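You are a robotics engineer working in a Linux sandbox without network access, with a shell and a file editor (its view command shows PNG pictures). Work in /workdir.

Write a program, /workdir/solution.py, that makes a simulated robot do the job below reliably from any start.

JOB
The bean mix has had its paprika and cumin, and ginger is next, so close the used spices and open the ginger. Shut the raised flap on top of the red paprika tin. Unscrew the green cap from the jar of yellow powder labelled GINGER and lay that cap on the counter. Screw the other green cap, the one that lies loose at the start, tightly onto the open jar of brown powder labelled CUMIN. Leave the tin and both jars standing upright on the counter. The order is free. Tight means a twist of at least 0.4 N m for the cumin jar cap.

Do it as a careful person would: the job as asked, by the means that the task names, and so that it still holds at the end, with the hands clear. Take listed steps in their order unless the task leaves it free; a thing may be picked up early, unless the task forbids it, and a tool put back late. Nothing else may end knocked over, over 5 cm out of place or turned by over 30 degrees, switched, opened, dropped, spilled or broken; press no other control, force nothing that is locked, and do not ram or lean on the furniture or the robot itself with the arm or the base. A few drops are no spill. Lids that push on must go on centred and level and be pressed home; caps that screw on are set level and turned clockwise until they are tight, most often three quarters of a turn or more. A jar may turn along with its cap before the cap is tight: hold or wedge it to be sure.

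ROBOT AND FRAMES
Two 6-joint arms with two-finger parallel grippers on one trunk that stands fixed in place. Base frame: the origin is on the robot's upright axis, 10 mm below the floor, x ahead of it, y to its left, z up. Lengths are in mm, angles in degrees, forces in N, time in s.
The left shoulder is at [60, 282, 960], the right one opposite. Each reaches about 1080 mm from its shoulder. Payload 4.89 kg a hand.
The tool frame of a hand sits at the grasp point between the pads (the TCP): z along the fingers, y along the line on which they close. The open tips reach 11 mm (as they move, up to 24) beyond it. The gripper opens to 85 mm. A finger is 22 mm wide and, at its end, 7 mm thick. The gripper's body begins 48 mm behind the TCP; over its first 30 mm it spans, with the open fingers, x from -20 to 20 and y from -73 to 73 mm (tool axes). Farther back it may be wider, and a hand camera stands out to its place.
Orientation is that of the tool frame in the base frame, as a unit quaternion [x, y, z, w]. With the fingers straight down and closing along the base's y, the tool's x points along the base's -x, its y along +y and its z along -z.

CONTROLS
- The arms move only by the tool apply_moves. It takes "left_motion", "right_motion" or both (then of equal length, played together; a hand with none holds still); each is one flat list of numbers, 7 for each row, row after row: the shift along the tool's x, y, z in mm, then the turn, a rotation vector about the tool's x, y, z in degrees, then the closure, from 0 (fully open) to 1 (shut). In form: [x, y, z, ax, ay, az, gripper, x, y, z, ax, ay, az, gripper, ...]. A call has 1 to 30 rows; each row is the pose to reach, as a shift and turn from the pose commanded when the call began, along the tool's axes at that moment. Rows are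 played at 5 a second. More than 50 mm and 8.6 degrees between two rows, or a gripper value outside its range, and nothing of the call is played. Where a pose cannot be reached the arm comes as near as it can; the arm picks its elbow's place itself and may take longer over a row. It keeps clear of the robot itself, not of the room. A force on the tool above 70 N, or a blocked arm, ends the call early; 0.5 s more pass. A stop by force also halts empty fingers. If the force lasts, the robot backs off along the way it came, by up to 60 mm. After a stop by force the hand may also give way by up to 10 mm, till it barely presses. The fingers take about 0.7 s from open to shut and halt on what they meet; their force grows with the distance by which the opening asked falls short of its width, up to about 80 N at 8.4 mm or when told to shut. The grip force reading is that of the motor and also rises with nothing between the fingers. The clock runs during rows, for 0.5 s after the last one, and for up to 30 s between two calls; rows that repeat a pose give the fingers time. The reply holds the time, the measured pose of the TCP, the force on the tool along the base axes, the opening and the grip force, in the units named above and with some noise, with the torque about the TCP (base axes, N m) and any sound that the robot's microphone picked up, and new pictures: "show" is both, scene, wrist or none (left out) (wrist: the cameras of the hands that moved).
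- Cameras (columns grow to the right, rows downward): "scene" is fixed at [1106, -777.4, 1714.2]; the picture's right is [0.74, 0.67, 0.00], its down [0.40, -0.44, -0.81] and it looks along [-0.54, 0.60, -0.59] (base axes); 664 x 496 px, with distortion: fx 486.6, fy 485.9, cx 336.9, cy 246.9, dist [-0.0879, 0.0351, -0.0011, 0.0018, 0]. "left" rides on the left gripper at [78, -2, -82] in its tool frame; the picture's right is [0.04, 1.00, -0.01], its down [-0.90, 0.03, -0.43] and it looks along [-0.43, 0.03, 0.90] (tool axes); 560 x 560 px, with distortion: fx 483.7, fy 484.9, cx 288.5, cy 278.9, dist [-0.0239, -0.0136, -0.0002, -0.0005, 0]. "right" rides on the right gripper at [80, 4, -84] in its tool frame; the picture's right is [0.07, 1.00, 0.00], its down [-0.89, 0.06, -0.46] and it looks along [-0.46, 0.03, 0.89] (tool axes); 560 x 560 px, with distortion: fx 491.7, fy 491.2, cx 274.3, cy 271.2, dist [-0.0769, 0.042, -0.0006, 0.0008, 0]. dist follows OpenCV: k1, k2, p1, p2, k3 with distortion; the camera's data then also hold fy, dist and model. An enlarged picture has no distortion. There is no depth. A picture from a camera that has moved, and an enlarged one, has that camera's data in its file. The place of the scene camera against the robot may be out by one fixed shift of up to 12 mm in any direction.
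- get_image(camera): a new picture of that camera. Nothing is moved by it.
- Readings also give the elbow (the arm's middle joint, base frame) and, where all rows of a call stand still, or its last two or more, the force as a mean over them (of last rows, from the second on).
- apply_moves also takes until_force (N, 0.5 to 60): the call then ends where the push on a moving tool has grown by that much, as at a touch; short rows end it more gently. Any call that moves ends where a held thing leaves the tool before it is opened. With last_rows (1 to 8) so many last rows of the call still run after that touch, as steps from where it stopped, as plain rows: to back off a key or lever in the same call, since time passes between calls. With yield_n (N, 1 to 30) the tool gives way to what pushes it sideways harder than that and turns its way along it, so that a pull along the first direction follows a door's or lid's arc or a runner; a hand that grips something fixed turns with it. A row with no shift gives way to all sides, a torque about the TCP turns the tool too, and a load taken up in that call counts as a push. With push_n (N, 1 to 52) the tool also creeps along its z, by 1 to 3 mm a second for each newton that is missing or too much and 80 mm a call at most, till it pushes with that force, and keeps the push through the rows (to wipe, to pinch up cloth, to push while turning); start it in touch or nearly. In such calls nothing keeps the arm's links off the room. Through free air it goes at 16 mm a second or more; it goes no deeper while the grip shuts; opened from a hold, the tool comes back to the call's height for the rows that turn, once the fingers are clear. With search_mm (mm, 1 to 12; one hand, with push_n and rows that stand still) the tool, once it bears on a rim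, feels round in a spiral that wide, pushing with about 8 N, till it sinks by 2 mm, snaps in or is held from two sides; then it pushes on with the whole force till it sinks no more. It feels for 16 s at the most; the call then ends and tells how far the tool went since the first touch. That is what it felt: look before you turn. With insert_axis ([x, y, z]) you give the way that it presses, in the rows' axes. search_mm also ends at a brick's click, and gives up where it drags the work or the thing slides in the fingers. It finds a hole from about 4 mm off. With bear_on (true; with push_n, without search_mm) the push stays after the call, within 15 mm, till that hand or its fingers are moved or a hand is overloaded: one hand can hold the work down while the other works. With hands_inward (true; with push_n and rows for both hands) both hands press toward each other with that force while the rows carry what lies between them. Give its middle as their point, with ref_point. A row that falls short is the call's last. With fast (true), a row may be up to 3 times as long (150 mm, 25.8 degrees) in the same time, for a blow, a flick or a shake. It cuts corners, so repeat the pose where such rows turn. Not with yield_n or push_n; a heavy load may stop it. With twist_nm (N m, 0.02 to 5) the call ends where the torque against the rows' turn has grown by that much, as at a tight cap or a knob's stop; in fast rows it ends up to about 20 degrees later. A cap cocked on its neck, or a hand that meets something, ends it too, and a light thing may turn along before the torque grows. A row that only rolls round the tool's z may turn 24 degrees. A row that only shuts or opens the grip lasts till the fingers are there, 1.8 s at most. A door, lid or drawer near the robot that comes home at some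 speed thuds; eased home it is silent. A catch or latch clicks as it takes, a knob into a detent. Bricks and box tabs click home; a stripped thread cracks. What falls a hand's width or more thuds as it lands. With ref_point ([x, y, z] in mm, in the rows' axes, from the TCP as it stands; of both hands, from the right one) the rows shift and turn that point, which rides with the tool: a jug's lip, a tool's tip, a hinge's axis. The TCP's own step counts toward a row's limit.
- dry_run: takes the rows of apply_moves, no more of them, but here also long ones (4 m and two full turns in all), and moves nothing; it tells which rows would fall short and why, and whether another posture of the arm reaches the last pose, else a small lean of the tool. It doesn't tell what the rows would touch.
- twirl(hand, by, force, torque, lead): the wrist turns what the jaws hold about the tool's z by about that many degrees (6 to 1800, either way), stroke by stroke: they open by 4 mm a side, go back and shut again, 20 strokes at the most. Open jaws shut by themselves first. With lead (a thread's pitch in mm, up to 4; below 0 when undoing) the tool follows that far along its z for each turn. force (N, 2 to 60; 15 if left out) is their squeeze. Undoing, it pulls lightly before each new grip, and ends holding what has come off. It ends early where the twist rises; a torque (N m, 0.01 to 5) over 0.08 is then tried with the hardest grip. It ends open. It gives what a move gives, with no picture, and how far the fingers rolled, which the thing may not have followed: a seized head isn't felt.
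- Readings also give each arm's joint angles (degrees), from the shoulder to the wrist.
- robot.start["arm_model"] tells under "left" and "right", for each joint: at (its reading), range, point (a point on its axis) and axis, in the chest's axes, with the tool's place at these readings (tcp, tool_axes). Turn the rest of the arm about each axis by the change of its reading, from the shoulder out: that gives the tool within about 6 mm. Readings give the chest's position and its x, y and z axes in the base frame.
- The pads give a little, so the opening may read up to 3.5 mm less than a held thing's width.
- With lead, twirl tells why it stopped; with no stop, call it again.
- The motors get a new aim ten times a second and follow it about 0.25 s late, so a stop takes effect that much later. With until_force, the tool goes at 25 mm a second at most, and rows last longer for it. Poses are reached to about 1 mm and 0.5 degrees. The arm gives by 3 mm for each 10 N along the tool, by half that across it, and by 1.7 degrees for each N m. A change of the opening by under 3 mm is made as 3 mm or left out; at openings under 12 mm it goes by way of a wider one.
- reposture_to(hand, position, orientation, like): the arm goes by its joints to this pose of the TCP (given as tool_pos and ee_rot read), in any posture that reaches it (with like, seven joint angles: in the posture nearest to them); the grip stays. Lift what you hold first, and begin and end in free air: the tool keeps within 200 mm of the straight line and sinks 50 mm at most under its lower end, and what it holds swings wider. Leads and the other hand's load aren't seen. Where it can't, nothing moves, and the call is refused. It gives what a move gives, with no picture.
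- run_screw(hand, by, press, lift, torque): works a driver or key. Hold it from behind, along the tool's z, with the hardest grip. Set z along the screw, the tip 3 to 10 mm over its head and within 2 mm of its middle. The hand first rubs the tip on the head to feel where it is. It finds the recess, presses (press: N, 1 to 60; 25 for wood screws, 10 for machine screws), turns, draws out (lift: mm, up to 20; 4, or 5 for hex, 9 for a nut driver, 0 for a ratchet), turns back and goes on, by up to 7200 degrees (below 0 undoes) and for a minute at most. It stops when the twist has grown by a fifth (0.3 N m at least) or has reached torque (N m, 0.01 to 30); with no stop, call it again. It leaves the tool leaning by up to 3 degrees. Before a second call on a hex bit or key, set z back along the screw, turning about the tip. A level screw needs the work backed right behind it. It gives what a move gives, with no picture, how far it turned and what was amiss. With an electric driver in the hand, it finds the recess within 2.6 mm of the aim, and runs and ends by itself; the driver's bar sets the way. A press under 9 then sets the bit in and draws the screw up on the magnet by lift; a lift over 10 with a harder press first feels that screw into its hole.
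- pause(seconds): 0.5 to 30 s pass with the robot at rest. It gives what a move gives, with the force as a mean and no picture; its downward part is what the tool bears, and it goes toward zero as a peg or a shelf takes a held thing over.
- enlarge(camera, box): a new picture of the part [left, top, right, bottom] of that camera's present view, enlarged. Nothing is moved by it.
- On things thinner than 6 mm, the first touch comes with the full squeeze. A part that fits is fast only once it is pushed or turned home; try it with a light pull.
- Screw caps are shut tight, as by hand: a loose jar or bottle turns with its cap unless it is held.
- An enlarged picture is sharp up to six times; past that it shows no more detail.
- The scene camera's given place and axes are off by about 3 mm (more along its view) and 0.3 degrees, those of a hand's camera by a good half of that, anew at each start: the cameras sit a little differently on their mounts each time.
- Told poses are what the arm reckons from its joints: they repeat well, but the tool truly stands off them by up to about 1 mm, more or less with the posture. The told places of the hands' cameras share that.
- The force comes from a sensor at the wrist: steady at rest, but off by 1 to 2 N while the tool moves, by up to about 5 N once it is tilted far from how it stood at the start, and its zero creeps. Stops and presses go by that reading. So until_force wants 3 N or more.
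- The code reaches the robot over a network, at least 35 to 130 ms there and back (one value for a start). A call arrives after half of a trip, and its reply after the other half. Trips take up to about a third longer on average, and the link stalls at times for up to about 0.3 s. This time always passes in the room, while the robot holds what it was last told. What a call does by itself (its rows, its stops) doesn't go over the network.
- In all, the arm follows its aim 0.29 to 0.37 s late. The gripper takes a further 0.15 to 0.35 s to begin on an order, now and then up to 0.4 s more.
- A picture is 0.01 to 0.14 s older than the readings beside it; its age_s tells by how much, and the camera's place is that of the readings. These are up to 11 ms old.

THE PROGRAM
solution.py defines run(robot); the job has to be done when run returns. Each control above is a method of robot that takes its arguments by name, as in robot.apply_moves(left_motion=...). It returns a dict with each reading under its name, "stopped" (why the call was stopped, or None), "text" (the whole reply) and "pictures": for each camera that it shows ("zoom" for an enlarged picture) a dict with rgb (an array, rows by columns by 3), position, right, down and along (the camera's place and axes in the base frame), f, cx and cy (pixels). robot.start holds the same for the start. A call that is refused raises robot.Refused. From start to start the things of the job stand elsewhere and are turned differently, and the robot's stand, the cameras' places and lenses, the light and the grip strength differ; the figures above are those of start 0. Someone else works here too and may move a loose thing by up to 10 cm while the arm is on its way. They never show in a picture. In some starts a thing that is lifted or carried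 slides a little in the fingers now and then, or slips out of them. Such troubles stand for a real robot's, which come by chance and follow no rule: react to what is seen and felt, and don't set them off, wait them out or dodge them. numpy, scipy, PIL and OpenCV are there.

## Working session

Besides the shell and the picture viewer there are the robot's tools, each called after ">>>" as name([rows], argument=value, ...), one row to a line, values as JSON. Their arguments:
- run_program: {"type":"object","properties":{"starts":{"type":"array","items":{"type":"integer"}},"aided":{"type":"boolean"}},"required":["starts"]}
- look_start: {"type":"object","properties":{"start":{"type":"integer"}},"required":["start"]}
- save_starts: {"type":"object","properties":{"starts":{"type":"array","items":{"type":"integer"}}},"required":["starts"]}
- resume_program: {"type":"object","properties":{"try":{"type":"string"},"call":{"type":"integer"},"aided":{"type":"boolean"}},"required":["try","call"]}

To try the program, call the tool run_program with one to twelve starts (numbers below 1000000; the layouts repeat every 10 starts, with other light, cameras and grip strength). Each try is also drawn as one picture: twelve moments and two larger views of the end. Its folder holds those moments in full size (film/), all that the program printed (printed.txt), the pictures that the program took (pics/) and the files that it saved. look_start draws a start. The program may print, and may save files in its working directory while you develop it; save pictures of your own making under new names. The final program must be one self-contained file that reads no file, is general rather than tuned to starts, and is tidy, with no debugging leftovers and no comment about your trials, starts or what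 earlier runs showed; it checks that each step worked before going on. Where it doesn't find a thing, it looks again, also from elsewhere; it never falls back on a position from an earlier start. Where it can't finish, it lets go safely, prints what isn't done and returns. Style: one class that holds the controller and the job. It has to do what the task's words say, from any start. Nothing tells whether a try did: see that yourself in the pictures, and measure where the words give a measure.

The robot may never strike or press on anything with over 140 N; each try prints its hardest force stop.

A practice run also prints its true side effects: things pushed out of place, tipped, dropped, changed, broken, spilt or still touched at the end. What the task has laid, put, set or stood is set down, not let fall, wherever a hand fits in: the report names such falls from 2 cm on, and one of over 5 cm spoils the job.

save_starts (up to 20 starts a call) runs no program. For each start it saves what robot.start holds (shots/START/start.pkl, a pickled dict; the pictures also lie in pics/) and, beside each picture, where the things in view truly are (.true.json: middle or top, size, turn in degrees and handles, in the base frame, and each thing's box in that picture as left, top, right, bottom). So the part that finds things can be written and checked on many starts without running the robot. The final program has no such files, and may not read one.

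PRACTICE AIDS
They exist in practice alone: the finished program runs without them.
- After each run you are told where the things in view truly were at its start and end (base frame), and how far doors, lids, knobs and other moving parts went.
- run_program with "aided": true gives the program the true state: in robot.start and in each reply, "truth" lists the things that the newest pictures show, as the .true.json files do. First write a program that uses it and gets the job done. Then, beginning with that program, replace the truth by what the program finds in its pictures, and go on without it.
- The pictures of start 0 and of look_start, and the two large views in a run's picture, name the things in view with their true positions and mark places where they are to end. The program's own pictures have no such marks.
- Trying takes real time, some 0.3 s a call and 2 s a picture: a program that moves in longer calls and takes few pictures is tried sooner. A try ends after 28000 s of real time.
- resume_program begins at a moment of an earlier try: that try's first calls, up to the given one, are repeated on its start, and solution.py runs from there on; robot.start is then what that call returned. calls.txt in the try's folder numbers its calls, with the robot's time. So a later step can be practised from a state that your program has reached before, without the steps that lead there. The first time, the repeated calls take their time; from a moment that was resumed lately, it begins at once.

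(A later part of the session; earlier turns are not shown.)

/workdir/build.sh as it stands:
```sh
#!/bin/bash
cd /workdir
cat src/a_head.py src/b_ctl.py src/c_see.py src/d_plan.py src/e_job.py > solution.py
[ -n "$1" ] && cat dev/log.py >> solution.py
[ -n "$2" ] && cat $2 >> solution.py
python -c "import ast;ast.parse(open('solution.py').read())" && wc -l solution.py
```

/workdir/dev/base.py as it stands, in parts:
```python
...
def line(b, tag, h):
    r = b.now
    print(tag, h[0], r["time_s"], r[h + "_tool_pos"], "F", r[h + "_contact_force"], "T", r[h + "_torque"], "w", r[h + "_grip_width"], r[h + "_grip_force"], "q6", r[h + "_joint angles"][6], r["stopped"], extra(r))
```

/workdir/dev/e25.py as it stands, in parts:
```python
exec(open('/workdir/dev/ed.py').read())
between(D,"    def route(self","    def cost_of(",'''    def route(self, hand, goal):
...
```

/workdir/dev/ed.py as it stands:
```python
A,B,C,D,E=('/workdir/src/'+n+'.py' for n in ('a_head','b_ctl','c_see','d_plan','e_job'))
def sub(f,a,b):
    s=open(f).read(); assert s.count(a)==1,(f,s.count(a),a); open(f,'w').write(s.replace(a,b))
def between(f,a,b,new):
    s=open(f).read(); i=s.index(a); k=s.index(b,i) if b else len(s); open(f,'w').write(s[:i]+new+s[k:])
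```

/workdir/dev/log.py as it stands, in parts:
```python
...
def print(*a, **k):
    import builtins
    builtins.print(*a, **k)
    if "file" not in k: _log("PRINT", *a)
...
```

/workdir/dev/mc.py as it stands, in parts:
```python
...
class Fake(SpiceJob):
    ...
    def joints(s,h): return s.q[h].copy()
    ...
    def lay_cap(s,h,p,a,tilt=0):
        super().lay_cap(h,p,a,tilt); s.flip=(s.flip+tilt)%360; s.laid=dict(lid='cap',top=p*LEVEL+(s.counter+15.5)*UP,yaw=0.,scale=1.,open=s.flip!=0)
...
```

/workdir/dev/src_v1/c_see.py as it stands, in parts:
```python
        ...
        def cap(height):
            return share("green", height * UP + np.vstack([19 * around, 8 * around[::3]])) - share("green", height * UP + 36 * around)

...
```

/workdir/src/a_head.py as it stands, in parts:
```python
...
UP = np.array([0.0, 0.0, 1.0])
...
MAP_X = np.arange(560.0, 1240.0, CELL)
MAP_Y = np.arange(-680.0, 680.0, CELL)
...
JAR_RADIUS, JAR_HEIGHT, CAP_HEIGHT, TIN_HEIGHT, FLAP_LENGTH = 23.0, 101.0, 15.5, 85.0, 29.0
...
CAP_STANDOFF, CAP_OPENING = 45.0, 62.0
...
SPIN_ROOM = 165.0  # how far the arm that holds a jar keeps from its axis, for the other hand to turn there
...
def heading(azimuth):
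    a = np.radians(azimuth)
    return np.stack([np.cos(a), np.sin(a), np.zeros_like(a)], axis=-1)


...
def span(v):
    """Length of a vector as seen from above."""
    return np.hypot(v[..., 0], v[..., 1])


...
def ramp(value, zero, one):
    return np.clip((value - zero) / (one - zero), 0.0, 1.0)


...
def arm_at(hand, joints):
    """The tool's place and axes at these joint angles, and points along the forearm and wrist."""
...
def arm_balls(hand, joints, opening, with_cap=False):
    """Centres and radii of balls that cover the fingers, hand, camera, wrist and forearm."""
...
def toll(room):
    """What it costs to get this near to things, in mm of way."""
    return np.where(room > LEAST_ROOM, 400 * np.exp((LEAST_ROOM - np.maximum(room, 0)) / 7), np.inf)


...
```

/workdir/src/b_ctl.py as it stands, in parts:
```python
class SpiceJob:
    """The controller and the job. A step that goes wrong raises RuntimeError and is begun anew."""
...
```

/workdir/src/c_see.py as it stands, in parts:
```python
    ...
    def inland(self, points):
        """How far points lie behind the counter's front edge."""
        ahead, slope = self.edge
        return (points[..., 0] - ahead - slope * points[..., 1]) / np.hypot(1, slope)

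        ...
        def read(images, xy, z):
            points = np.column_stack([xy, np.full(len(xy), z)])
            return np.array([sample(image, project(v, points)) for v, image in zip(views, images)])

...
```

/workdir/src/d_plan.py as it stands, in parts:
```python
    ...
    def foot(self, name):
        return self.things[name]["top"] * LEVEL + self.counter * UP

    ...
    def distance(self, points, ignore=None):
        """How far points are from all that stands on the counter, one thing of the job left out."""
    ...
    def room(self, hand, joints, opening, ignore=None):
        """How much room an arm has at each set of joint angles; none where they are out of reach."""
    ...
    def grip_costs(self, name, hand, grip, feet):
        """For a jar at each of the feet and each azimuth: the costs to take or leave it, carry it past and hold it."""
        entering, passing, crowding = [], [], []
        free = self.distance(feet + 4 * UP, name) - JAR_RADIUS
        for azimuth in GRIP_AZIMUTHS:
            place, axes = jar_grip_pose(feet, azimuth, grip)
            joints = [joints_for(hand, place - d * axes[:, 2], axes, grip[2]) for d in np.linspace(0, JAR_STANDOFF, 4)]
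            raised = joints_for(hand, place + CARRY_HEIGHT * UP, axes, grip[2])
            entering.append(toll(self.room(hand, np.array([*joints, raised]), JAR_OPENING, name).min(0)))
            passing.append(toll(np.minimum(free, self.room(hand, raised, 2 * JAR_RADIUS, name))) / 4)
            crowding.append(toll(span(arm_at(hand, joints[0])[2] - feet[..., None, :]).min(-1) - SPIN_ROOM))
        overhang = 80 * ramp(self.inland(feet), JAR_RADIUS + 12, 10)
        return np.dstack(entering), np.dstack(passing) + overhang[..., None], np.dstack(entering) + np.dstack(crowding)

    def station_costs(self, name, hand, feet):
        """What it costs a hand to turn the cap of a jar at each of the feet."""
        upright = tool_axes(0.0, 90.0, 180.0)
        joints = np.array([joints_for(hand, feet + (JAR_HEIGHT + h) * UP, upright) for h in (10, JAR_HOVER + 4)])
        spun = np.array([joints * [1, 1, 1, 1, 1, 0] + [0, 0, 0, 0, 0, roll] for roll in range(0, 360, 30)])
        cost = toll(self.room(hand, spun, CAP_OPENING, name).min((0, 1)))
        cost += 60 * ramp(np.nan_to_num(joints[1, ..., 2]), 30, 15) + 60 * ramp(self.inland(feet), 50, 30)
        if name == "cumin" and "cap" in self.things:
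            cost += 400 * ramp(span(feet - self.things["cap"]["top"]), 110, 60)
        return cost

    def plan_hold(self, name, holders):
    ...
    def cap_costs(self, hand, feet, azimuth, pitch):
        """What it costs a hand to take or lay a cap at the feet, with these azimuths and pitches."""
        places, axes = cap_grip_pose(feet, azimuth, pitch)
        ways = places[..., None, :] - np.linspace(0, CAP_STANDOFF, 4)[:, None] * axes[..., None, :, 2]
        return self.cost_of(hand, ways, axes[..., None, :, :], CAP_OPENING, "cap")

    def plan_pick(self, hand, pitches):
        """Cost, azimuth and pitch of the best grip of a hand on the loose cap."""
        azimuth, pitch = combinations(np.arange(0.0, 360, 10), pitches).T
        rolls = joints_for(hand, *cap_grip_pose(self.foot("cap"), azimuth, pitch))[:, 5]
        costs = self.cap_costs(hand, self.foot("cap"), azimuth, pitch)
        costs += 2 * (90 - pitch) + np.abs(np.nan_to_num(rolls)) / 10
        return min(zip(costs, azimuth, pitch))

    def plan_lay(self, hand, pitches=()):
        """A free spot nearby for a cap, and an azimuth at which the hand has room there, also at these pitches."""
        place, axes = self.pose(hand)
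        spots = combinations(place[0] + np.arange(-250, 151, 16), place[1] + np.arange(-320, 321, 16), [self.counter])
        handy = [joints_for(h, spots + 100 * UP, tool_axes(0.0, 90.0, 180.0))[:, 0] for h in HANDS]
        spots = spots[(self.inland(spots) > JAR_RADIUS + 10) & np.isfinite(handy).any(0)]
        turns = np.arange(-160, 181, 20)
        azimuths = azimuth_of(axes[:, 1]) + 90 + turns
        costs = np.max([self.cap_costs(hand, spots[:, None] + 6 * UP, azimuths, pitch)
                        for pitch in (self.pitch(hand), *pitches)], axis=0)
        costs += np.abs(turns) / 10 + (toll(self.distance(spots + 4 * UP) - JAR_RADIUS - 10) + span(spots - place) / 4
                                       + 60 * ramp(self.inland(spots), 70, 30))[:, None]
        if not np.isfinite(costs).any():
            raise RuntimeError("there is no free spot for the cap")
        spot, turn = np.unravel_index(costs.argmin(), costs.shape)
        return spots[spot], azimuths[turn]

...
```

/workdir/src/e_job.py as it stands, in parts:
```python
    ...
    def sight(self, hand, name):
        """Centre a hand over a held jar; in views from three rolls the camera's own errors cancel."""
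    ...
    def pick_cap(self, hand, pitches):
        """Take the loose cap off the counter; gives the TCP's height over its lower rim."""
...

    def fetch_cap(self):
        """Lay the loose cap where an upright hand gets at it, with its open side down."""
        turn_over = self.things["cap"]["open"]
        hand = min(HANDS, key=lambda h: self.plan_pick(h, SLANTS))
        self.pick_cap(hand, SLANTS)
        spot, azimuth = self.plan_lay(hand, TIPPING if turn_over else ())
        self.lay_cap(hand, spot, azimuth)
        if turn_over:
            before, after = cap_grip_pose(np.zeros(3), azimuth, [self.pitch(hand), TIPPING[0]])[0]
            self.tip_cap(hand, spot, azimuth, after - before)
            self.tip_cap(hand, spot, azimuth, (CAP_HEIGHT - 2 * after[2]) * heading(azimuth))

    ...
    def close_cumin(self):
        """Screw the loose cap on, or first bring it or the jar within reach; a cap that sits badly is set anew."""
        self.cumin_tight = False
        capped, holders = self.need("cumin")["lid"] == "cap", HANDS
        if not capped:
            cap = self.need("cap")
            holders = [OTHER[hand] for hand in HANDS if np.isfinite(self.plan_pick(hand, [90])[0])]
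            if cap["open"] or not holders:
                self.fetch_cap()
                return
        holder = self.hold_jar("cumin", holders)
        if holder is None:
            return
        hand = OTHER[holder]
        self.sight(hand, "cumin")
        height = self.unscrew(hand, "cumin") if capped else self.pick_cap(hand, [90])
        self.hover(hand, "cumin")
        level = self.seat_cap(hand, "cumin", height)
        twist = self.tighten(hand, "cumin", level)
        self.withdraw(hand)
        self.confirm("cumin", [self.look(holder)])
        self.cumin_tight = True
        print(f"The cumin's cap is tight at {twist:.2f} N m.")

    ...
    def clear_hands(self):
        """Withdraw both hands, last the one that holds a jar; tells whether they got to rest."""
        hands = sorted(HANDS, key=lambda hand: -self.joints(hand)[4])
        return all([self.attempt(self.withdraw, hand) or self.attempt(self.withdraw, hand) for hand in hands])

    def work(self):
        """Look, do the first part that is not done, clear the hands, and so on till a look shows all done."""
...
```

```bash
cd /workdir && (timeout 560 python dev/mc.py "range(0,50)" > dev/mc_a.txt &) ; timeout 560 python dev/mc.py "range(50,100)" > dev/mc_b.txt; sleep 5; cat dev/mc_a.txt dev/mc_b.txt | wc -l; cat dev/mc_a.txt dev/mc_b.txt | grep -v "All done. {}"
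```

```text
100
7 All done. {'move cumin': 1}
11 All done. {'move cumin': 1}
12 All done. {'move cumin': 1}
13 All done. {'move cumin': 1}
15 All done. {'move ginger': 1}
17 All done. {'move cumin': 1}
19 All done. {'move cumin': 1}
21 All done. {'move cumin': 1}
27 All done. {'move ginger': 1}
28 All done. {'move ginger': 1}
32 All done. {'move ginger': 1}
34 All done. {'move cumin': 1}
35 All done. {'move cumin': 1}
36 All done. {'move ginger': 1}
37 All done. {'move cumin': 1}
47 All done. {'move ginger': 1}
49 All done. {'move ginger': 1}
50 All done. {'move cumin': 1}
53 All done. {'move cumin': 1}
54 All done. {'move cumin': 1}
55 All done. {'move ginger': 1}
56 All done. {'move cumin': 1}
57 All done. {'move ginger': 1}
61 All done. {'move ginger': 1}
64 All done. {'move ginger': 1}
65 All done. {'move ginger': 1}
68 All done. {'move cumin': 1}
71 All done. {'move cumin': 1}
74 All done. {'move ginger': 1}
77 All done. {'move cumin': 1}
82 All done. {'move cumin': 1}
87 All done. {'move cumin': 1}
89 All done. {'move ginger': 1}
90 All done. {'move ginger': 1}
95 All done. {'move cumin': 1}
96 All done. {'move cumin': 1}
```

```bash
cd /workdir && cat > dev/e26.py <<'EOF'
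exec(open('/workdir/dev/ed.py').read())
sub(D,'''    def plan_lay(self, hand, pitches=()):
        """A free spot nearby for a cap, and an azimuth at which the hand has room there, also at these pitches."""
''','''    def plan_lay(self, hand, tipping=()):
        """A free spot nearby for a cap, and an azimuth at which the hand has room to lay it, or to tip it, there."""
''')
sub(D,'''        costs = np.max([self.cap_costs(hand, spots[:, None] + 6 * UP, azimuths, pitch)
                        for pitch in (self.pitch(hand), *pitches)], axis=0)
''','''        stances = [(self.pitch(hand), 0), *itertools.product(tipping, (0, JAR_RADIUS))]
        costs = np.max([self.cap_costs(hand, spots[:, None] + 6 * UP - back * heading(azimuths), azimuths, pitch)
                        for pitch, back in stances], axis=0)
''')
EOF
python dev/e26.py && (timeout 560 python dev/mc.py "[1000,1003,1063,1001,1002,1004,1005,1006,1007,1008,1009]" > dev/mc_a.txt &) ; timeout 560 python dev/mc.py "[1070,1028,1060,1068,1011,1015,1020,1021,1022,1023]" > dev/mc_b.txt; sleep 15; cat dev/mc_a.txt dev/mc_b.txt
```

```text
1000 All done. {}
1003 All done. {}
1063 All done. {'move cumin': 1, 'move ginger': 1}
1001 All done. {}
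1002 All done. {}
1004 All done. {}
1005 All done. {'move ginger': 1}
1006 All done. {'move cumin': 1}
1007 All done. {'move cumin': 1}
1008 All done. {'close_cumin: there is no free spot for the cap': 4}
1009 All done. {'move ginger': 1}
1070 Not done: close the cumin jar {'close_cumin: there is no room to take the cap': 5, 'move cumin': 1}
1028 Not done: close the cumin jar {'close_cumin: there is no room to take the cap': 6}
1060 Not done: close the cumin jar {'close_cumin: there is no room to take the cap': 5, 'move cumin': 1}
1068 Not done: close the cumin jar {'close_cumin: there is no room to take the cap': 7}
1011 Not done: close the cumin jar {'close_cumin: there is no room to take the cap': 6, 'move cumin': 1}
1015 Not done: close the cumin jar {'close_cumin: there is no room to take the cap': 7}
1020 All done. {}
1021 All done. {}
1022 All done. {}
1023 All done. {'move cumin': 1}
```

```bash
cd /workdir && cat > dev/t24.py <<'EOF'
import sys
sys.argv=['x','[]']
exec(open('/workdir/dev/mc.py').read())
np.set_printoptions(precision=0,suppress=True,linewidth=200)
ims=[]
for seed in (1070,1028,1060,1068,1011,1015):
    j=Fake(seed)
    p0=Fake.pick_cap
    def pc(s,h,p):
        print(seed,h,p,'holder' if s.way_out else '', s.plan_pick(h,p),{k:(v['top'][:2],round(float(s.inland(v['top'])))) for k,v in s.things.items()}, 'gap',s.distance(s.foot('cap')[None]+4*UP,'cap'))
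        im=cv2.applyColorMap((s.L['H']/320*255).astype(np.uint8),cv2.COLORMAP_BONE); im=cv2.resize(im,None,fx=2,fy=2,interpolation=0)
        px=lambda p:(int((p[1]-MAP_Y[0])/2),int((p[0]-MAP_X[0])/2))
        for k,c in dict(cap=(0,255,0),cumin=(0,80,160),ginger=(0,255,255),tin=(0,0,255)).items():
            cv2.circle(im,px(s.things[k]['top']),11,c,-1); cv2.circle(im,px(s.L['things'][k]['top']),11,c,1)
        for hh in s.way_out:
            for c,r in zip(*arm_balls(hh,s.q[hh],46)): cv2.circle(im,px(c),int(r/2),(255,100,100),1)
        cv2.line(im,px([s.edge[0]-680*s.edge[1],-680]),px([s.edge[0]+680*s.edge[1],680]),(255,255,255))
        ims.append(im[::-1,::-1]); raise SystemExit
    j.pick_cap=pc.__get__(j)
    try: j.work()
    except SystemExit: pass
cv2.imwrite('dev/z.png',np.vstack([np.hstack(ims[i:i+2]) for i in (0,2,4)]))
EOF
python dev/t24.py
```

```text
1070 left (90, 75, 60, 45)  (np.float64(inf), np.float64(0.0), np.float64(45.0)) {'ginger': (array([837.,  55.]), 48), 'cumin': (array([981., 145.]), 198), 'cap': (array([892.,  27.]), 101), 'tin': (array([ 957., -218.]), 149)} gap [39.]
1028 left (90, 75, 60, 45)  (np.float64(7.999149837652456), np.float64(120.0), np.float64(90.0)) {'ginger': (array([ 829., -106.]), 101), 'cumin': (array([929., -32.]), 194), 'cap': (array([836.,   2.]), 99), 'tin': (array([ 850., -257.]), 134)} gap [76.]
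1060 right (90, 75, 60, 45)  (np.float64(93.39308660476303), np.float64(90.0), np.float64(60.0)) {'ginger': (array([801.,  61.]), 85), 'cumin': (array([853., 157.]), 125), 'cap': (array([896.,  43.]), 181), 'tin': (array([ 811., -272.]), 134)} gap [74.]
1068 left (90, 75, 60, 45)  (np.float64(inf), np.float64(0.0), np.float64(45.0)) {'ginger': (array([887., -88.]), 120), 'cumin': (array([841.,  48.]), 64), 'cap': (array([962., -72.]), 194), 'tin': (array([ 907., -292.]), 156)} gap [54.]
1011 left [90] holder (np.float64(inf), np.float64(0.0), np.float64(90.0)) {'ginger': (array([849.,  98.]), 101), 'cumin': (array([837., 234.]), 96), 'cap': (array([784., 122.]), 37), 'tin': (array([ 897., -221.]), 131)} gap [47.]
1015 left [90] holder (np.float64(inf), np.float64(0.0), np.float64(90.0)) {'ginger': (array([909., -92.]), 148), 'cumin': (array([854., 187.]), 103), 'cap': (array([818.,  79.]), 63), 'tin': (array([ 916., -179.]), 152)} gap [91.]
```

View /workdir/dev/z.png

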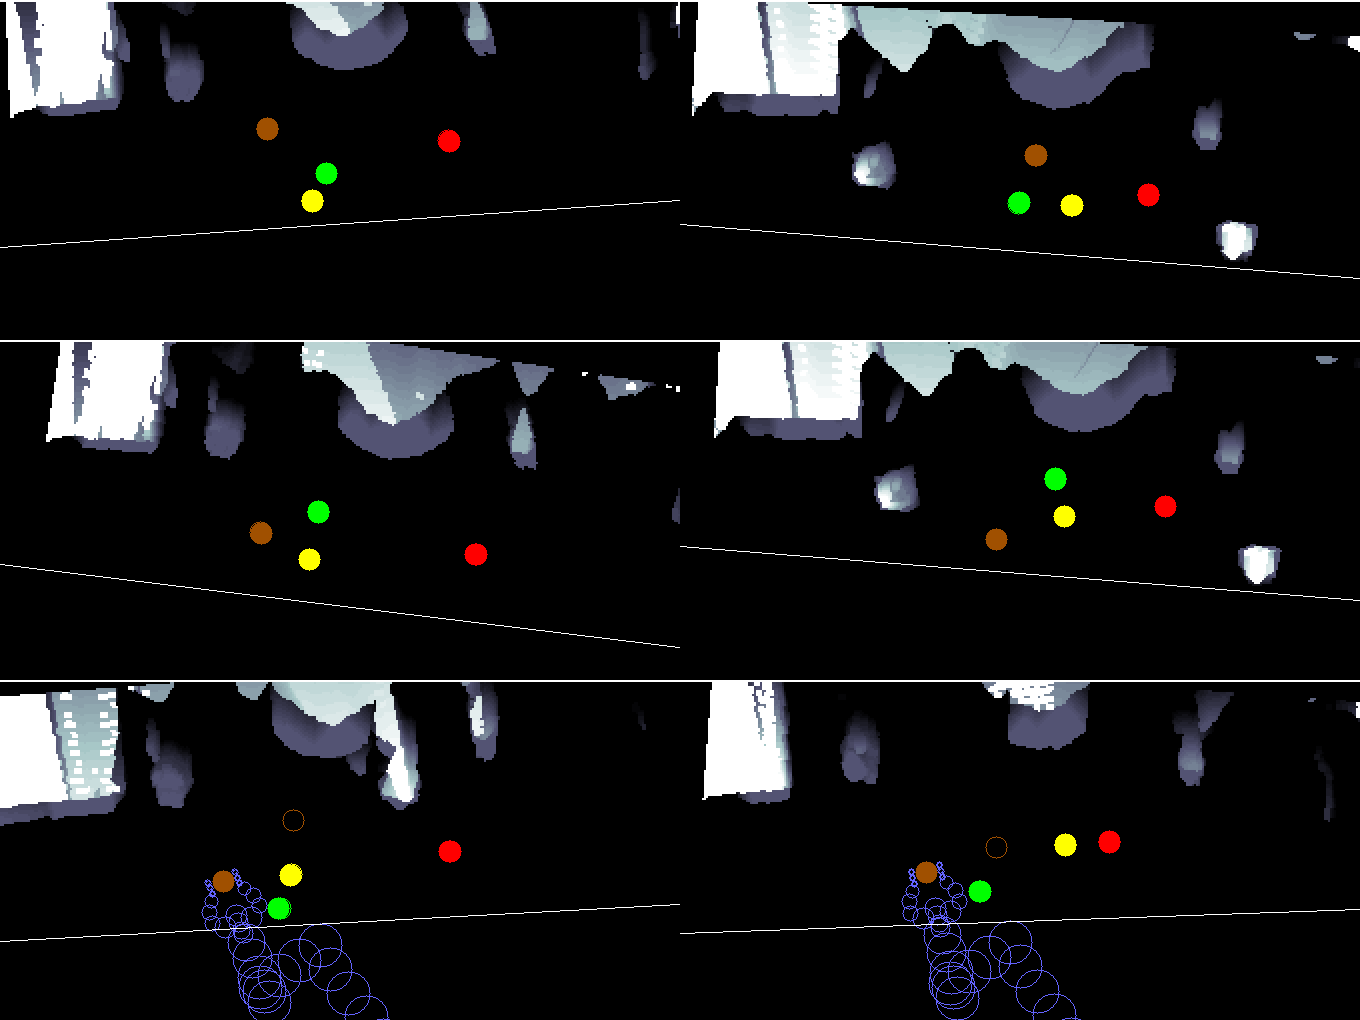

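```bash
cd /workdir && cat > dev/e27.py <<'EOF'
exec(open('/workdir/dev/ed.py').read())
sub(D,'''            crowding.append(toll(span(arm_at(hand, joints[0])[2] - feet[..., None, :]).min(-1) - SPIN_ROOM))
''','''            links = arm_at(hand, joints[0])[2]
            crowding.append(toll(span(links - feet[..., None, :]).min(-1) - SPIN_ROOM))
            if name == "cumin" and "cap" in self.things:
                crowding[-1] += 400 * (ramp(span(np.nan_to_num(links) - self.foot("cap")).min(-1), SPIN_ROOM, 120)
                                       + ramp(span(feet - self.foot("cap")), 110, 60))
''')
sub(D,'''        cost = toll(self.room(hand, spun, CAP_OPENING, name).min((0, 1)))
        cost += 60 * ramp(np.nan_to_num(joints[1, ..., 2]), 30, 15) + 60 * ramp(self.inland(feet), 50, 30)
        if name == "cumin" and "cap" in self.things:
            cost += 400 * ramp(span(feet - self.things["cap"]["top"]), 110, 60)
        return cost
''','''        cost = toll(self.room(hand, spun, CAP_OPENING, name).min((0, 1)))
        return cost + 60 * ramp(np.nan_to_num(joints[1, ..., 2]), 30, 15) + 60 * ramp(self.inland(feet), 50, 30)
''')
EOF
python dev/e27.py && (timeout 570 python dev/mc.py "range(0,50)" > dev/mc_a.txt &) ; timeout 570 python dev/mc.py "[1070,1028,1060,1068,1011,1015]+list(range(50,90))" > dev/mc_b.txt; sleep 5; cat dev/mc_a.txt dev/mc_b.txt | wc -l; cat dev/mc_a.txt dev/mc_b.txt | grep -v "All done. {}"
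```

```text
96
7 All done. {'move cumin': 1}
11 All done. {'move cumin': 1}
12 All done. {'move cumin': 1}
13 All done. {'move cumin': 1}
15 All done. {'move ginger': 1}
17 All done. {'move cumin': 1}
19 All done. {'move cumin': 1}
21 All done. {'move cumin': 1}
27 All done. {'move ginger': 1}
28 All done. {'move ginger': 1}
32 All done. {'move ginger': 1}
34 All done. {'move cumin': 1}
35 All done. {'move cumin': 1}
36 All done. {'move ginger': 1}
37 All done. {'move cumin': 1}
47 All done. {'move ginger': 1}
49 All done. {'move ginger': 1}
1070 Not done: close the cumin jar {'close_cumin: there is no room to take the cap': 5, 'move cumin': 1}
1028 Not done: close the cumin jar {'close_cumin: there is no room to take the cap': 6}
1060 Not done: close the cumin jar {'close_cumin: there is no room to take the cap': 5, 'move cumin': 1}
1068 Not done: close the cumin jar {'close_cumin: there is no room to take the cap': 7}
1011 All done. {'move cumin': 1}
50 All done. {'move cumin': 1}
53 All done. {'move cumin': 1}
54 All done. {'move cumin': 1}
55 All done. {'move ginger': 1}
56 All done. {'move cumin': 1}
57 All done. {'move ginger': 1}
61 All done. {'move ginger': 1}
64 All done. {'move ginger': 1}
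65 All done. {'move ginger': 1}
68 All done. {'move cumin': 1}
71 All done. {'move cumin': 1}
74 All done. {'move ginger': 1}
77 All done. {'move cumin': 1}
82 All done. {'move cumin': 1}
87 All done. {'move cumin': 1}
89 All done. {'move ginger': 1}
```

```bash
cd /workdir && sed -e 's/for seed in (1070,1028,1060,1068,1011,1015)/for seed in (1028,1060)/' -e 's/    def pc(s,h,p):/    def pc(s,h,p):\n        if np.isfinite(s.plan_pick(h,p)[0]): return p0(s,h,p)\n        print([s.plan_pick(x,[90]) for x in HANDS],s.way_out)/' -e 's/for i in (0,2,4)/for i in (0,)/' dev/t24.py > dev/t25.py && python dev/t25.py
```

```text
[(np.float64(2.522023615828883), np.float64(160.0), np.float64(90.0)), (np.float64(inf), np.float64(0.0), np.float64(90.0))] {'left': np.float64(84.99999999999996)}
1028 right [90] holder (np.float64(inf), np.float64(0.0), np.float64(90.0)) {'ginger': (array([ 830., -107.]), 102), 'cumin': (array([ 769., -183.]), 47), 'tin': (array([ 851., -257.]), 135), 'cap': (array([777.,  34.]), 38)} gap [127.]
[(np.float64(inf), np.float64(0.0), np.float64(90.0)), (np.float64(2.8453420112803416), np.float64(200.0), np.float64(90.0))] {'right': np.float64(85.00000000000004)}
1060 left [90] holder (np.float64(inf), np.float64(0.0), np.float64(90.0)) {'ginger': (array([800.,  59.]), 84), 'cumin': (array([802., 215.]), 67), 'tin': (array([ 809., -272.]), 133), 'cap': (array([773., -82.]), 74)} gap [120.]
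```

View /workdir/dev/z.png

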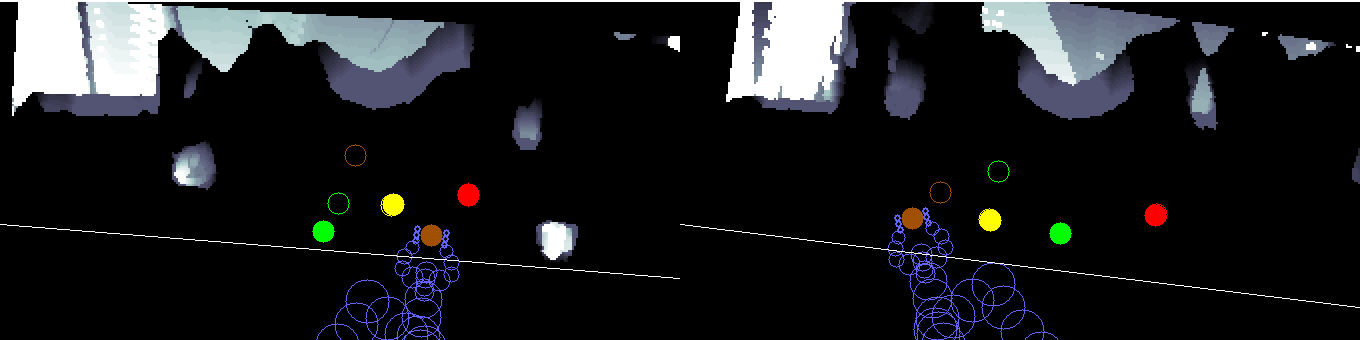

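```bash
cd /workdir && for d in runs/016_*; do echo $d $(grep "PLAN cumin" $d/log.txt | cut -c1-150) $(grep -m1 "pick_cap/grasp" $d/log.txt | sed 's/.*\[\([0-9., -]*\)\] F.*/\1/'); done
```

```text
runs/016_start35 PLAN cumin right (10.0, 50.0, -1) [938.6 90.8 899.2] 14.0 -> [838.6 130.8 899.2] 14.0 11 True real 1 828.2, 272.0, 925.8
runs/016_start39 PLAN cumin right (10.0, 50.0, -1) [897.5 -78.3 898.8] -28.0 -> [807.5 41.7 898.8] 7.0 13 True real 1 867.5, 150.9, 925.8
runs/016_start49 PLAN cumin right (10.0, 50.0, -1) [898.5 -78.1 898.9] -28.0 -> [808.5 41.9 898.9] 7.0 13 True real 1 869.2, 151.6, 926.2
runs/016_start50 PLAN cumin left (10.0, 50.0, -1) [901.9 214.6 908.7] -49.0 -> [761.9 334.6 908.7] -42.0 18 False real 7 PLAN cumin right (10.0, 50.0, -1) [761.9 334.4 908.6] 42.0 -> [761.9 334.4 908.6] 42.0 1 True real 1 803.6, 234.4, 934.3
runs/016_start51 PLAN cumin right (10.0, 50.0, -1) [809.8 20.2 894.7] 14.0 -> [809.8 20.2 894.7] 14.0 1 True real 3 841.6, 164.3, 919.1
runs/016_start52 PLAN cumin right (10.0, 50.0, -1) [868.6 -30.1 902. ] -28.0 -> [778.6 49.9 902. ] 7.0 12 True real 1 823.2, 152.7, 927.6
runs/016_start53 PLAN cumin right (10.0, 50.0, -1) [780.1 -52.5 894.5] 7.0 -> [800.1 17.5 894.5] 7.0 8 True real 6 869.0, 148.5, 919.3
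runs/016_start54 PLAN cumin right (10.0, 50.0, -1) [806.2 98.6 908.7] 21.0 -> [806.2 58.6 908.7] 21.0 5 True real 1 873.7, 146.4, 935.0
runs/016_start55 PLAN cumin right (10.0, 50.0, -1) [939.1 90.7 902.1] 14.0 -> [829.1 110.7 902.1] 14.0 12 True real 4 PLAN cumin right (10.0, 50.0, -1) [831.1 108.9 902.2] 28.0 -> [831.1 108.9 902.2] 28.0 1 True real 1 827.2, 273.5, 926.6
runs/016_start56 PLAN cumin right (10.0, 50.0, -1) [913.8 119.1 891.5] 14.0 -> [843.8 139.1 891.5] 14.0 8 True real 1 843.9, 297.8, 916.1
runs/016_start57 PLAN cumin left (50.0, 66.0, 1) [954. 134.9 896.3] -35.0 -> [824. 274.9 896.3] -35.0 24 False real 8 PLAN cumin right (10.0, 50.0, -1) [823.4 274.5 896.3] 35.0 -> [823.4 274.5 896.3] 35.0 1 True real 1 892.0, 191.2, 922.4
runs/016_start58 PLAN cumin right (10.0, 50.0, -1) [804.6 110. 893.8] 42.0 -> [804.6 110. 893.8] 42.0 1 True real 2 876.2, 183.8, 921.1
```

```bash
cd /workdir && cat > dev/e28.py <<'EOF'
exec(open('/workdir/dev/ed.py').read())
sub(D,'''            links = arm_at(hand, joints[0])[2]
            crowding.append(toll(span(links - feet[..., None, :]).min(-1) - SPIN_ROOM))
            if name == "cumin" and "cap" in self.things:
                crowding[-1] += 400 * (ramp(span(np.nan_to_num(links) - self.foot("cap")).min(-1), SPIN_ROOM, 120)
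                                       + ramp(span(feet - self.foot("cap")), 110, 60))
''','''            crowding.append(toll(span(arm_at(hand, joints[0])[2] - feet[..., None, :]).min(-1) - SPIN_ROOM))
''')
sub(D,'''        cost = toll(self.room(hand, spun, CAP_OPENING, name).min((0, 1)))
        return cost + 60 * ramp(np.nan_to_num(joints[1, ..., 2]), 30, 15) + 60 * ramp(self.inland(feet), 50, 30)
''','''        cost = toll(self.room(hand, spun, CAP_OPENING, name).min((0, 1)))
        cost += 60 * ramp(np.nan_to_num(joints[1, ..., 2]), 30, 15) + 60 * ramp(self.inland(feet), 50, 30)
        if name == "cumin" and "cap" in self.things:
            cost += 400 * ramp(span(feet - self.foot("cap")), 110, 60)
        return cost
''')
sub(E,'''        self.sight(hand, "cumin")
        height =''','''        self.sight(hand, "cumin")
        if not capped and not self.can_pick(hand):
            self.shift_cap(hand)
            return
        height =''')
sub(E,'if np.isfinite(self.plan_pick(hand, [90])[0])]','if self.can_pick(hand)]')
sub(E,'''    def fetch_cap(self):
''','''    def shift_cap(self, hand):
        """Lay the loose cap where the other arm, as it stands now, is not in this hand's way."""
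        spot, azimuth = self.plan_lay(hand)
        if self.clear_hands():
            self.pick_cap(hand, [90])
            self.lay_cap(hand, spot, azimuth)

    def fetch_cap(self):
''')
sub(D,'''    def plan_lay(self''','''    def can_pick(self, hand):
        """Whether an upright hand has room to take the loose cap."""
        return np.isfinite(self.plan_pick(hand, [90])[0])

    def plan_lay(self''')
EOF
python dev/e28.py && (timeout 570 python dev/mc.py "range(1080,1115)" > dev/mc_a.txt &) ; timeout 570 python dev/mc.py "[1028,1060,1011,1015]+list(range(1115,1145))" > dev/mc_b.txt; sleep 5; cat dev/mc_a.txt dev/mc_b.txt | wc -l; cat dev/mc_a.txt dev/mc_b.txt | grep -v "All done. {}"
```

```text
68
1080 All done. {'close_cumin: there is no free spot for the cap': 1, 'move ginger': 1}
1081 All done. {'move cumin': 1}
1082 All done. {'move cumin': 1}
1083 All done. {'move ginger': 1}
1086 All done. {'move cumin': 1}
1087 All done. {'move cumin': 1}
1089 All done. {'move cumin': 1}
1093 All done. {'move cumin': 1, 'move ginger': 1}
1097 All done. {'move cumin': 1}
1098 All done. {'move cumin': 1}
1103 All done. {'move cumin': 1}
1107 All done. {'move ginger': 1}
1108 Not done: close the cumin jar {'close_cumin: there is no free spot for the cap': 7}
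1110 All done. {'move cumin': 1}
1060 All done. {'move cumin': 1}
1011 All done. {'move cumin': 1}
1117 All done. {'move cumin': 1}
1119 All done. {'move ginger': 1}
1123 All done. {'move cumin': 1}
1127 All done. {'move ginger': 1}
1131 All done. {'move cumin': 1}
1133 All done. {'move cumin': 1}
1135 All done. {'move ginger': 1}
1137 All done. {'move cumin': 1}
1138 All done. {'move cumin': 1}
1141 All done. {'close_cumin: there is no room to take the cap': 2, 'move ginger': 1}
1144 All done. {'close_cumin: there is no free spot for the cap': 1}
```

```bash
cd /workdir && cat > dev/x10.py <<'EOF'

# ---- experiment: one forced flip of the loose cap, cumin only
_sv1, _un1 = SpiceJob.survey, SpiceJob.undone
_once = [1]
def survey(self, offset):
    global SLANTS
    _sv1(self, offset)
    if "cap" in self.things: print("CAP", self.things["cap"]["top"].round(1), "upturned", self.things["cap"]["open"])
    SLANTS = (90, 75, 60, 45)
    if _once and "cap" in self.things:
        _once.pop(); self.things["cap"]["open"] = True
        SLANTS = (60, 45) if int(self.robot.start["pictures"]["left"]["cx"] * 10) % 2 else (45,)
SpiceJob.survey = survey
SpiceJob.undone = lambda self: {k: v for k, v in _un1(self).items() if "cumin" in k}
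EOF
./build.sh dev dev/x10.py
```

```text
1407 solution.py
```

>>> run_program(starts=[10,11,12,13])

```text
start 10: the program ran to its end; ended at 554 s after 309 calls; force stops 0; side effects: none; picture: runs/019_start10/film.png
truly, at the start (base frame, mm): paprika tin sift flap middle [861.0, -205.0, 1010.0], turned to 101.7 degrees (shut 0.0, open 105.0); ginger jar middle [749.0, 74.0, 960.0], turned -167.0 degrees; cumin jar middle [902.0, 216.0, 960.0], turned 154.0 degrees; ginger jar cap middle [749.0, 74.0, 1006.0], turned -167.0 degrees; cumin jar cap middle [802.0, 234.0, 917.0], turned -89.0 degrees; paprika tin pour flap middle [848.0, -220.0, 996.0], turned to -0.0 degrees (shut 0.0, open 105.0); paprika tin middle [860.0, -206.0, 952.0], turned -130.0 degrees
truly, at the end (base frame, mm): paprika tin sift flap middle [861.0, -205.0, 1010.0], turned to 101.7 degrees (shut 0.0, open 105.0); ginger jar middle [749.0, 74.0, 960.0], turned -167.0 degrees; cumin jar middle [743.0, 186.0, 960.0], turned 163.0 degrees; cumin jar cap middle [743.0, 186.0, 1006.0], turned -110.0 degrees
truly, parts that move: paprika tin sift flap turns from 0 (shut) to 105 (open) degrees: 101.7 at the start, 101.7 to 101.7 on the way, 101.7 at the end; paprika tin pour flap turns from 0 (shut) to 105 (open) degrees: -0 at the start, -0 to -0 on the way, -0 at the end; garlic grinder collar turns from 0 (shut) to 360 (open) degrees: -0 at the start, -0 to -0 on the way, -0 at the end; pantry cupboard drawer slides from 0 (shut) to 475 (open) mm: 0 at the start, 0 to 0 on the way, 0 at the end; top drawer slides from 0 (shut) to 475 (open) mm: 0 at the start, 0 to 0 on the way, 0 at the end; second drawer slides from 0 (shut) to 475 (open) mm: 0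 at the start, 0 to 0 on the way, 0 at the end
CAP [801.8 234.9 923.5] upturned False
CAP [776.4 287.9 923.1] upturned True
CAP [779.  287.8 923.5] upturned False
CAP [779.  287.8 924. ] upturned False
The cumin's cap is tight at 0.85 N m.
All done.

start 11: the program ran to its end; ended at 550 s after 307 calls; force stops 0; side effects: none; picture: runs/019_start11/film.png
truly, at the start (base frame, mm): paprika tin sift flap middle [857.0, -268.0, 996.0], turned to 91.6 degrees (shut 0.0, open 105.0); ginger jar middle [852.0, -110.0, 945.0], turned 2.0 degrees; cumin jar middle [809.0, 21.0, 945.0], turned -175.0 degrees; paprika tin pour flap middle [875.0, -281.0, 981.0], turned to -0.0 degrees (shut 0.0, open 105.0); paprika tin middle [860.0, -270.0, 937.0], turned -36.0 degrees; ginger jar cap middle [852.0, -110.0, 991.0], turned 2.0 degrees
truly, at the end (base frame, mm): paprika tin sift flap middle [857.0, -268.0, 996.0], turned to 91.6 degrees (shut 0.0, open 105.0); ginger jar middle [852.0, -110.0, 945.0], turned 2.0 degrees; cumin jar middle [809.0, 19.0, 945.0], turned -175.0 degrees
truly, parts that move: paprika tin sift flap turns from 0 (shut) to 105 (open) degrees: 91.6 at the start, 91.6 to 91.6 on the way, 91.6 at the end; paprika tin pour flap turns from 0 (shut) to 105 (open) degrees: -0 at the start, -0 to -0 on the way, -0 at the end; garlic grinder collar turns from 0 (shut) to 360 (open) degrees: -0 at the start, -0 to -0 on the way, -0 at the end
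CAP [843.4 165.6 908. ] upturned False
CAP [831.7 229.3 907.9] upturned True
close_cumin: stopped in row 6 (left hand): the held thing left the tool; the commanded pose is now the measured one
CAP [841.  274.4 907.6] upturned True
CAP [845.5 271.2 907.8] upturned False
The cumin's cap is tight at 0.87 N m.
All done.

start 12: the program ran to its end; ended at 744 s after 435 calls; force stops 0; side effects: none; picture: runs/019_start12/film.png
truly, at the start (base frame, mm): paprika tin sift flap middle [840.0, -279.0, 1004.0], turned to 83.8 degrees (shut 0.0, open 105.0); ginger jar middle [727.0, -74.0, 953.0], turned -94.0 degrees; cumin jar middle [869.0, -30.0, 953.0], turned 59.0 degrees; ginger jar cap middle [727.0, -74.0, 999.0], turned -94.0 degrees; paprika tin pour flap middle [859.0, -294.0, 990.0], turned to -0.0 degrees (shut 0.0, open 105.0)
truly, at the end (base frame, mm): paprika tin sift flap middle [840.0, -279.0, 1004.0], turned to 83.8 degrees (shut 0.0, open 105.0); ginger jar middle [727.0, -74.0, 953.0], turned -94.0 degrees; cumin jar middle [806.0, 67.0, 953.0], turned 61.0 degrees
truly, parts that move: paprika tin sift flap turns from 0 (shut) to 105 (open) degrees: 83.8 at the start, 83.8 to 83.8 on the way, 83.8 at the end; paprika tin pour flap turns from 0 (shut) to 105 (open) degrees: -0 at the start, -0 to -0 on the way, -0 at the end; garlic grinder collar turns from 0 (shut) to 360 (open) degrees: -0 at the start, -0 to -0 on the way, -0 at the end; pantry cupboard drawer slides from 0 (shut) to 475 (open) mm: 0 at the start, 0 to 0 on the way, 0 at the end; top drawer slides from 0 (shut) to 475 (open) mm: 0 at the start, 0 to 0 on the way, 0 at the end; second drawer slides from 0 (shut) to 475 (open) mm: 0 at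 the start, 0 to 0 on the way, 0 at the end
CAP [824.8 152.6 919.7] upturned False
CAP [844.3 186.9 919.8] upturned True
close_cumin: the fingers did not get hold
CAP [834.2 214.9 919.9] upturned True
close_cumin: stopped in row 6 (left hand): the held thing left the tool; the commanded pose is now the measured one
CAP [835.6 219.4 919.8] upturned True
close_cumin: stopped in row 6 (left hand): the held thing left the tool; the commanded pose is now the measured one
CAP [840.9 247.4 919.8] upturned True
close_cumin: the fingers met something
CAP [847.8 249.3 919.4] upturned True
CAP [855.6 249.2 919.9] upturned False
CAP [855.3 249.3 919.9] upturned False
Not done: close the cumin jar

start 13: the program ran to its end; ended at 448 s after 257 calls; force stops 0; side effects: none; picture: runs/019_start13/film.png
truly, at the start (base frame, mm): paprika tin sift flap middle [881.0, -290.0, 996.0], turned to 98.6 degrees (shut 0.0, open 105.0); ginger jar middle [867.0, -121.0, 945.0], turned -48.0 degrees; cumin jar middle [781.0, -52.0, 945.0], turned 74.0 degrees
truly, at the end (base frame, mm): paprika tin sift flap middle [881.0, -290.0, 996.0], turned to 98.6 degrees (shut 0.0, open 105.0); ginger jar middle [867.0, -121.0, 945.0], turned -48.0 degrees; cumin jar middle [803.0, 18.0, 945.0], turned 74.0 degrees
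truly, parts that move: paprika tin sift flap turns from 0 (shut) to 105 (open) degrees: 98.6 at the start, 98.6 to 98.6 on the way, 98.6 at the end; paprika tin pour flap turns from 0 (shut) to 105 (open) degrees: -0 at the start, -0 to -0 on the way, -0 at the end; garlic grinder collar turns from 0 (shut) to 360 (open) degrees: -0 at the start, -0 to -0 on the way, -0 at the end; black pepper grinder collar turns from 0 (shut) to 360 (open) degrees: -0 at the start, -0 to -0 on the way, -0 at the end; top drawer slides from 0 (shut) to 475 (open) mm: 0 at the start, 0 to 0 on the way, 0 at the end; pantry cupboard drawer slides from 0 (shut) to 475 (open) mm: 0 at the start, 0 to 0 on the way, 0 at the end; second drawer slides from 0 (shut) to 475 (open) mm: 0 at the start, 0 to 0 on the way, 0 at the end
CAP [870.  149.1 909.4] upturned False
CAP [853.4 175.5 909. ] upturned True
CAP [859.1 175.1 909.1] upturned False
The cumin's cap is tight at 0.87 N m.
All done.
```

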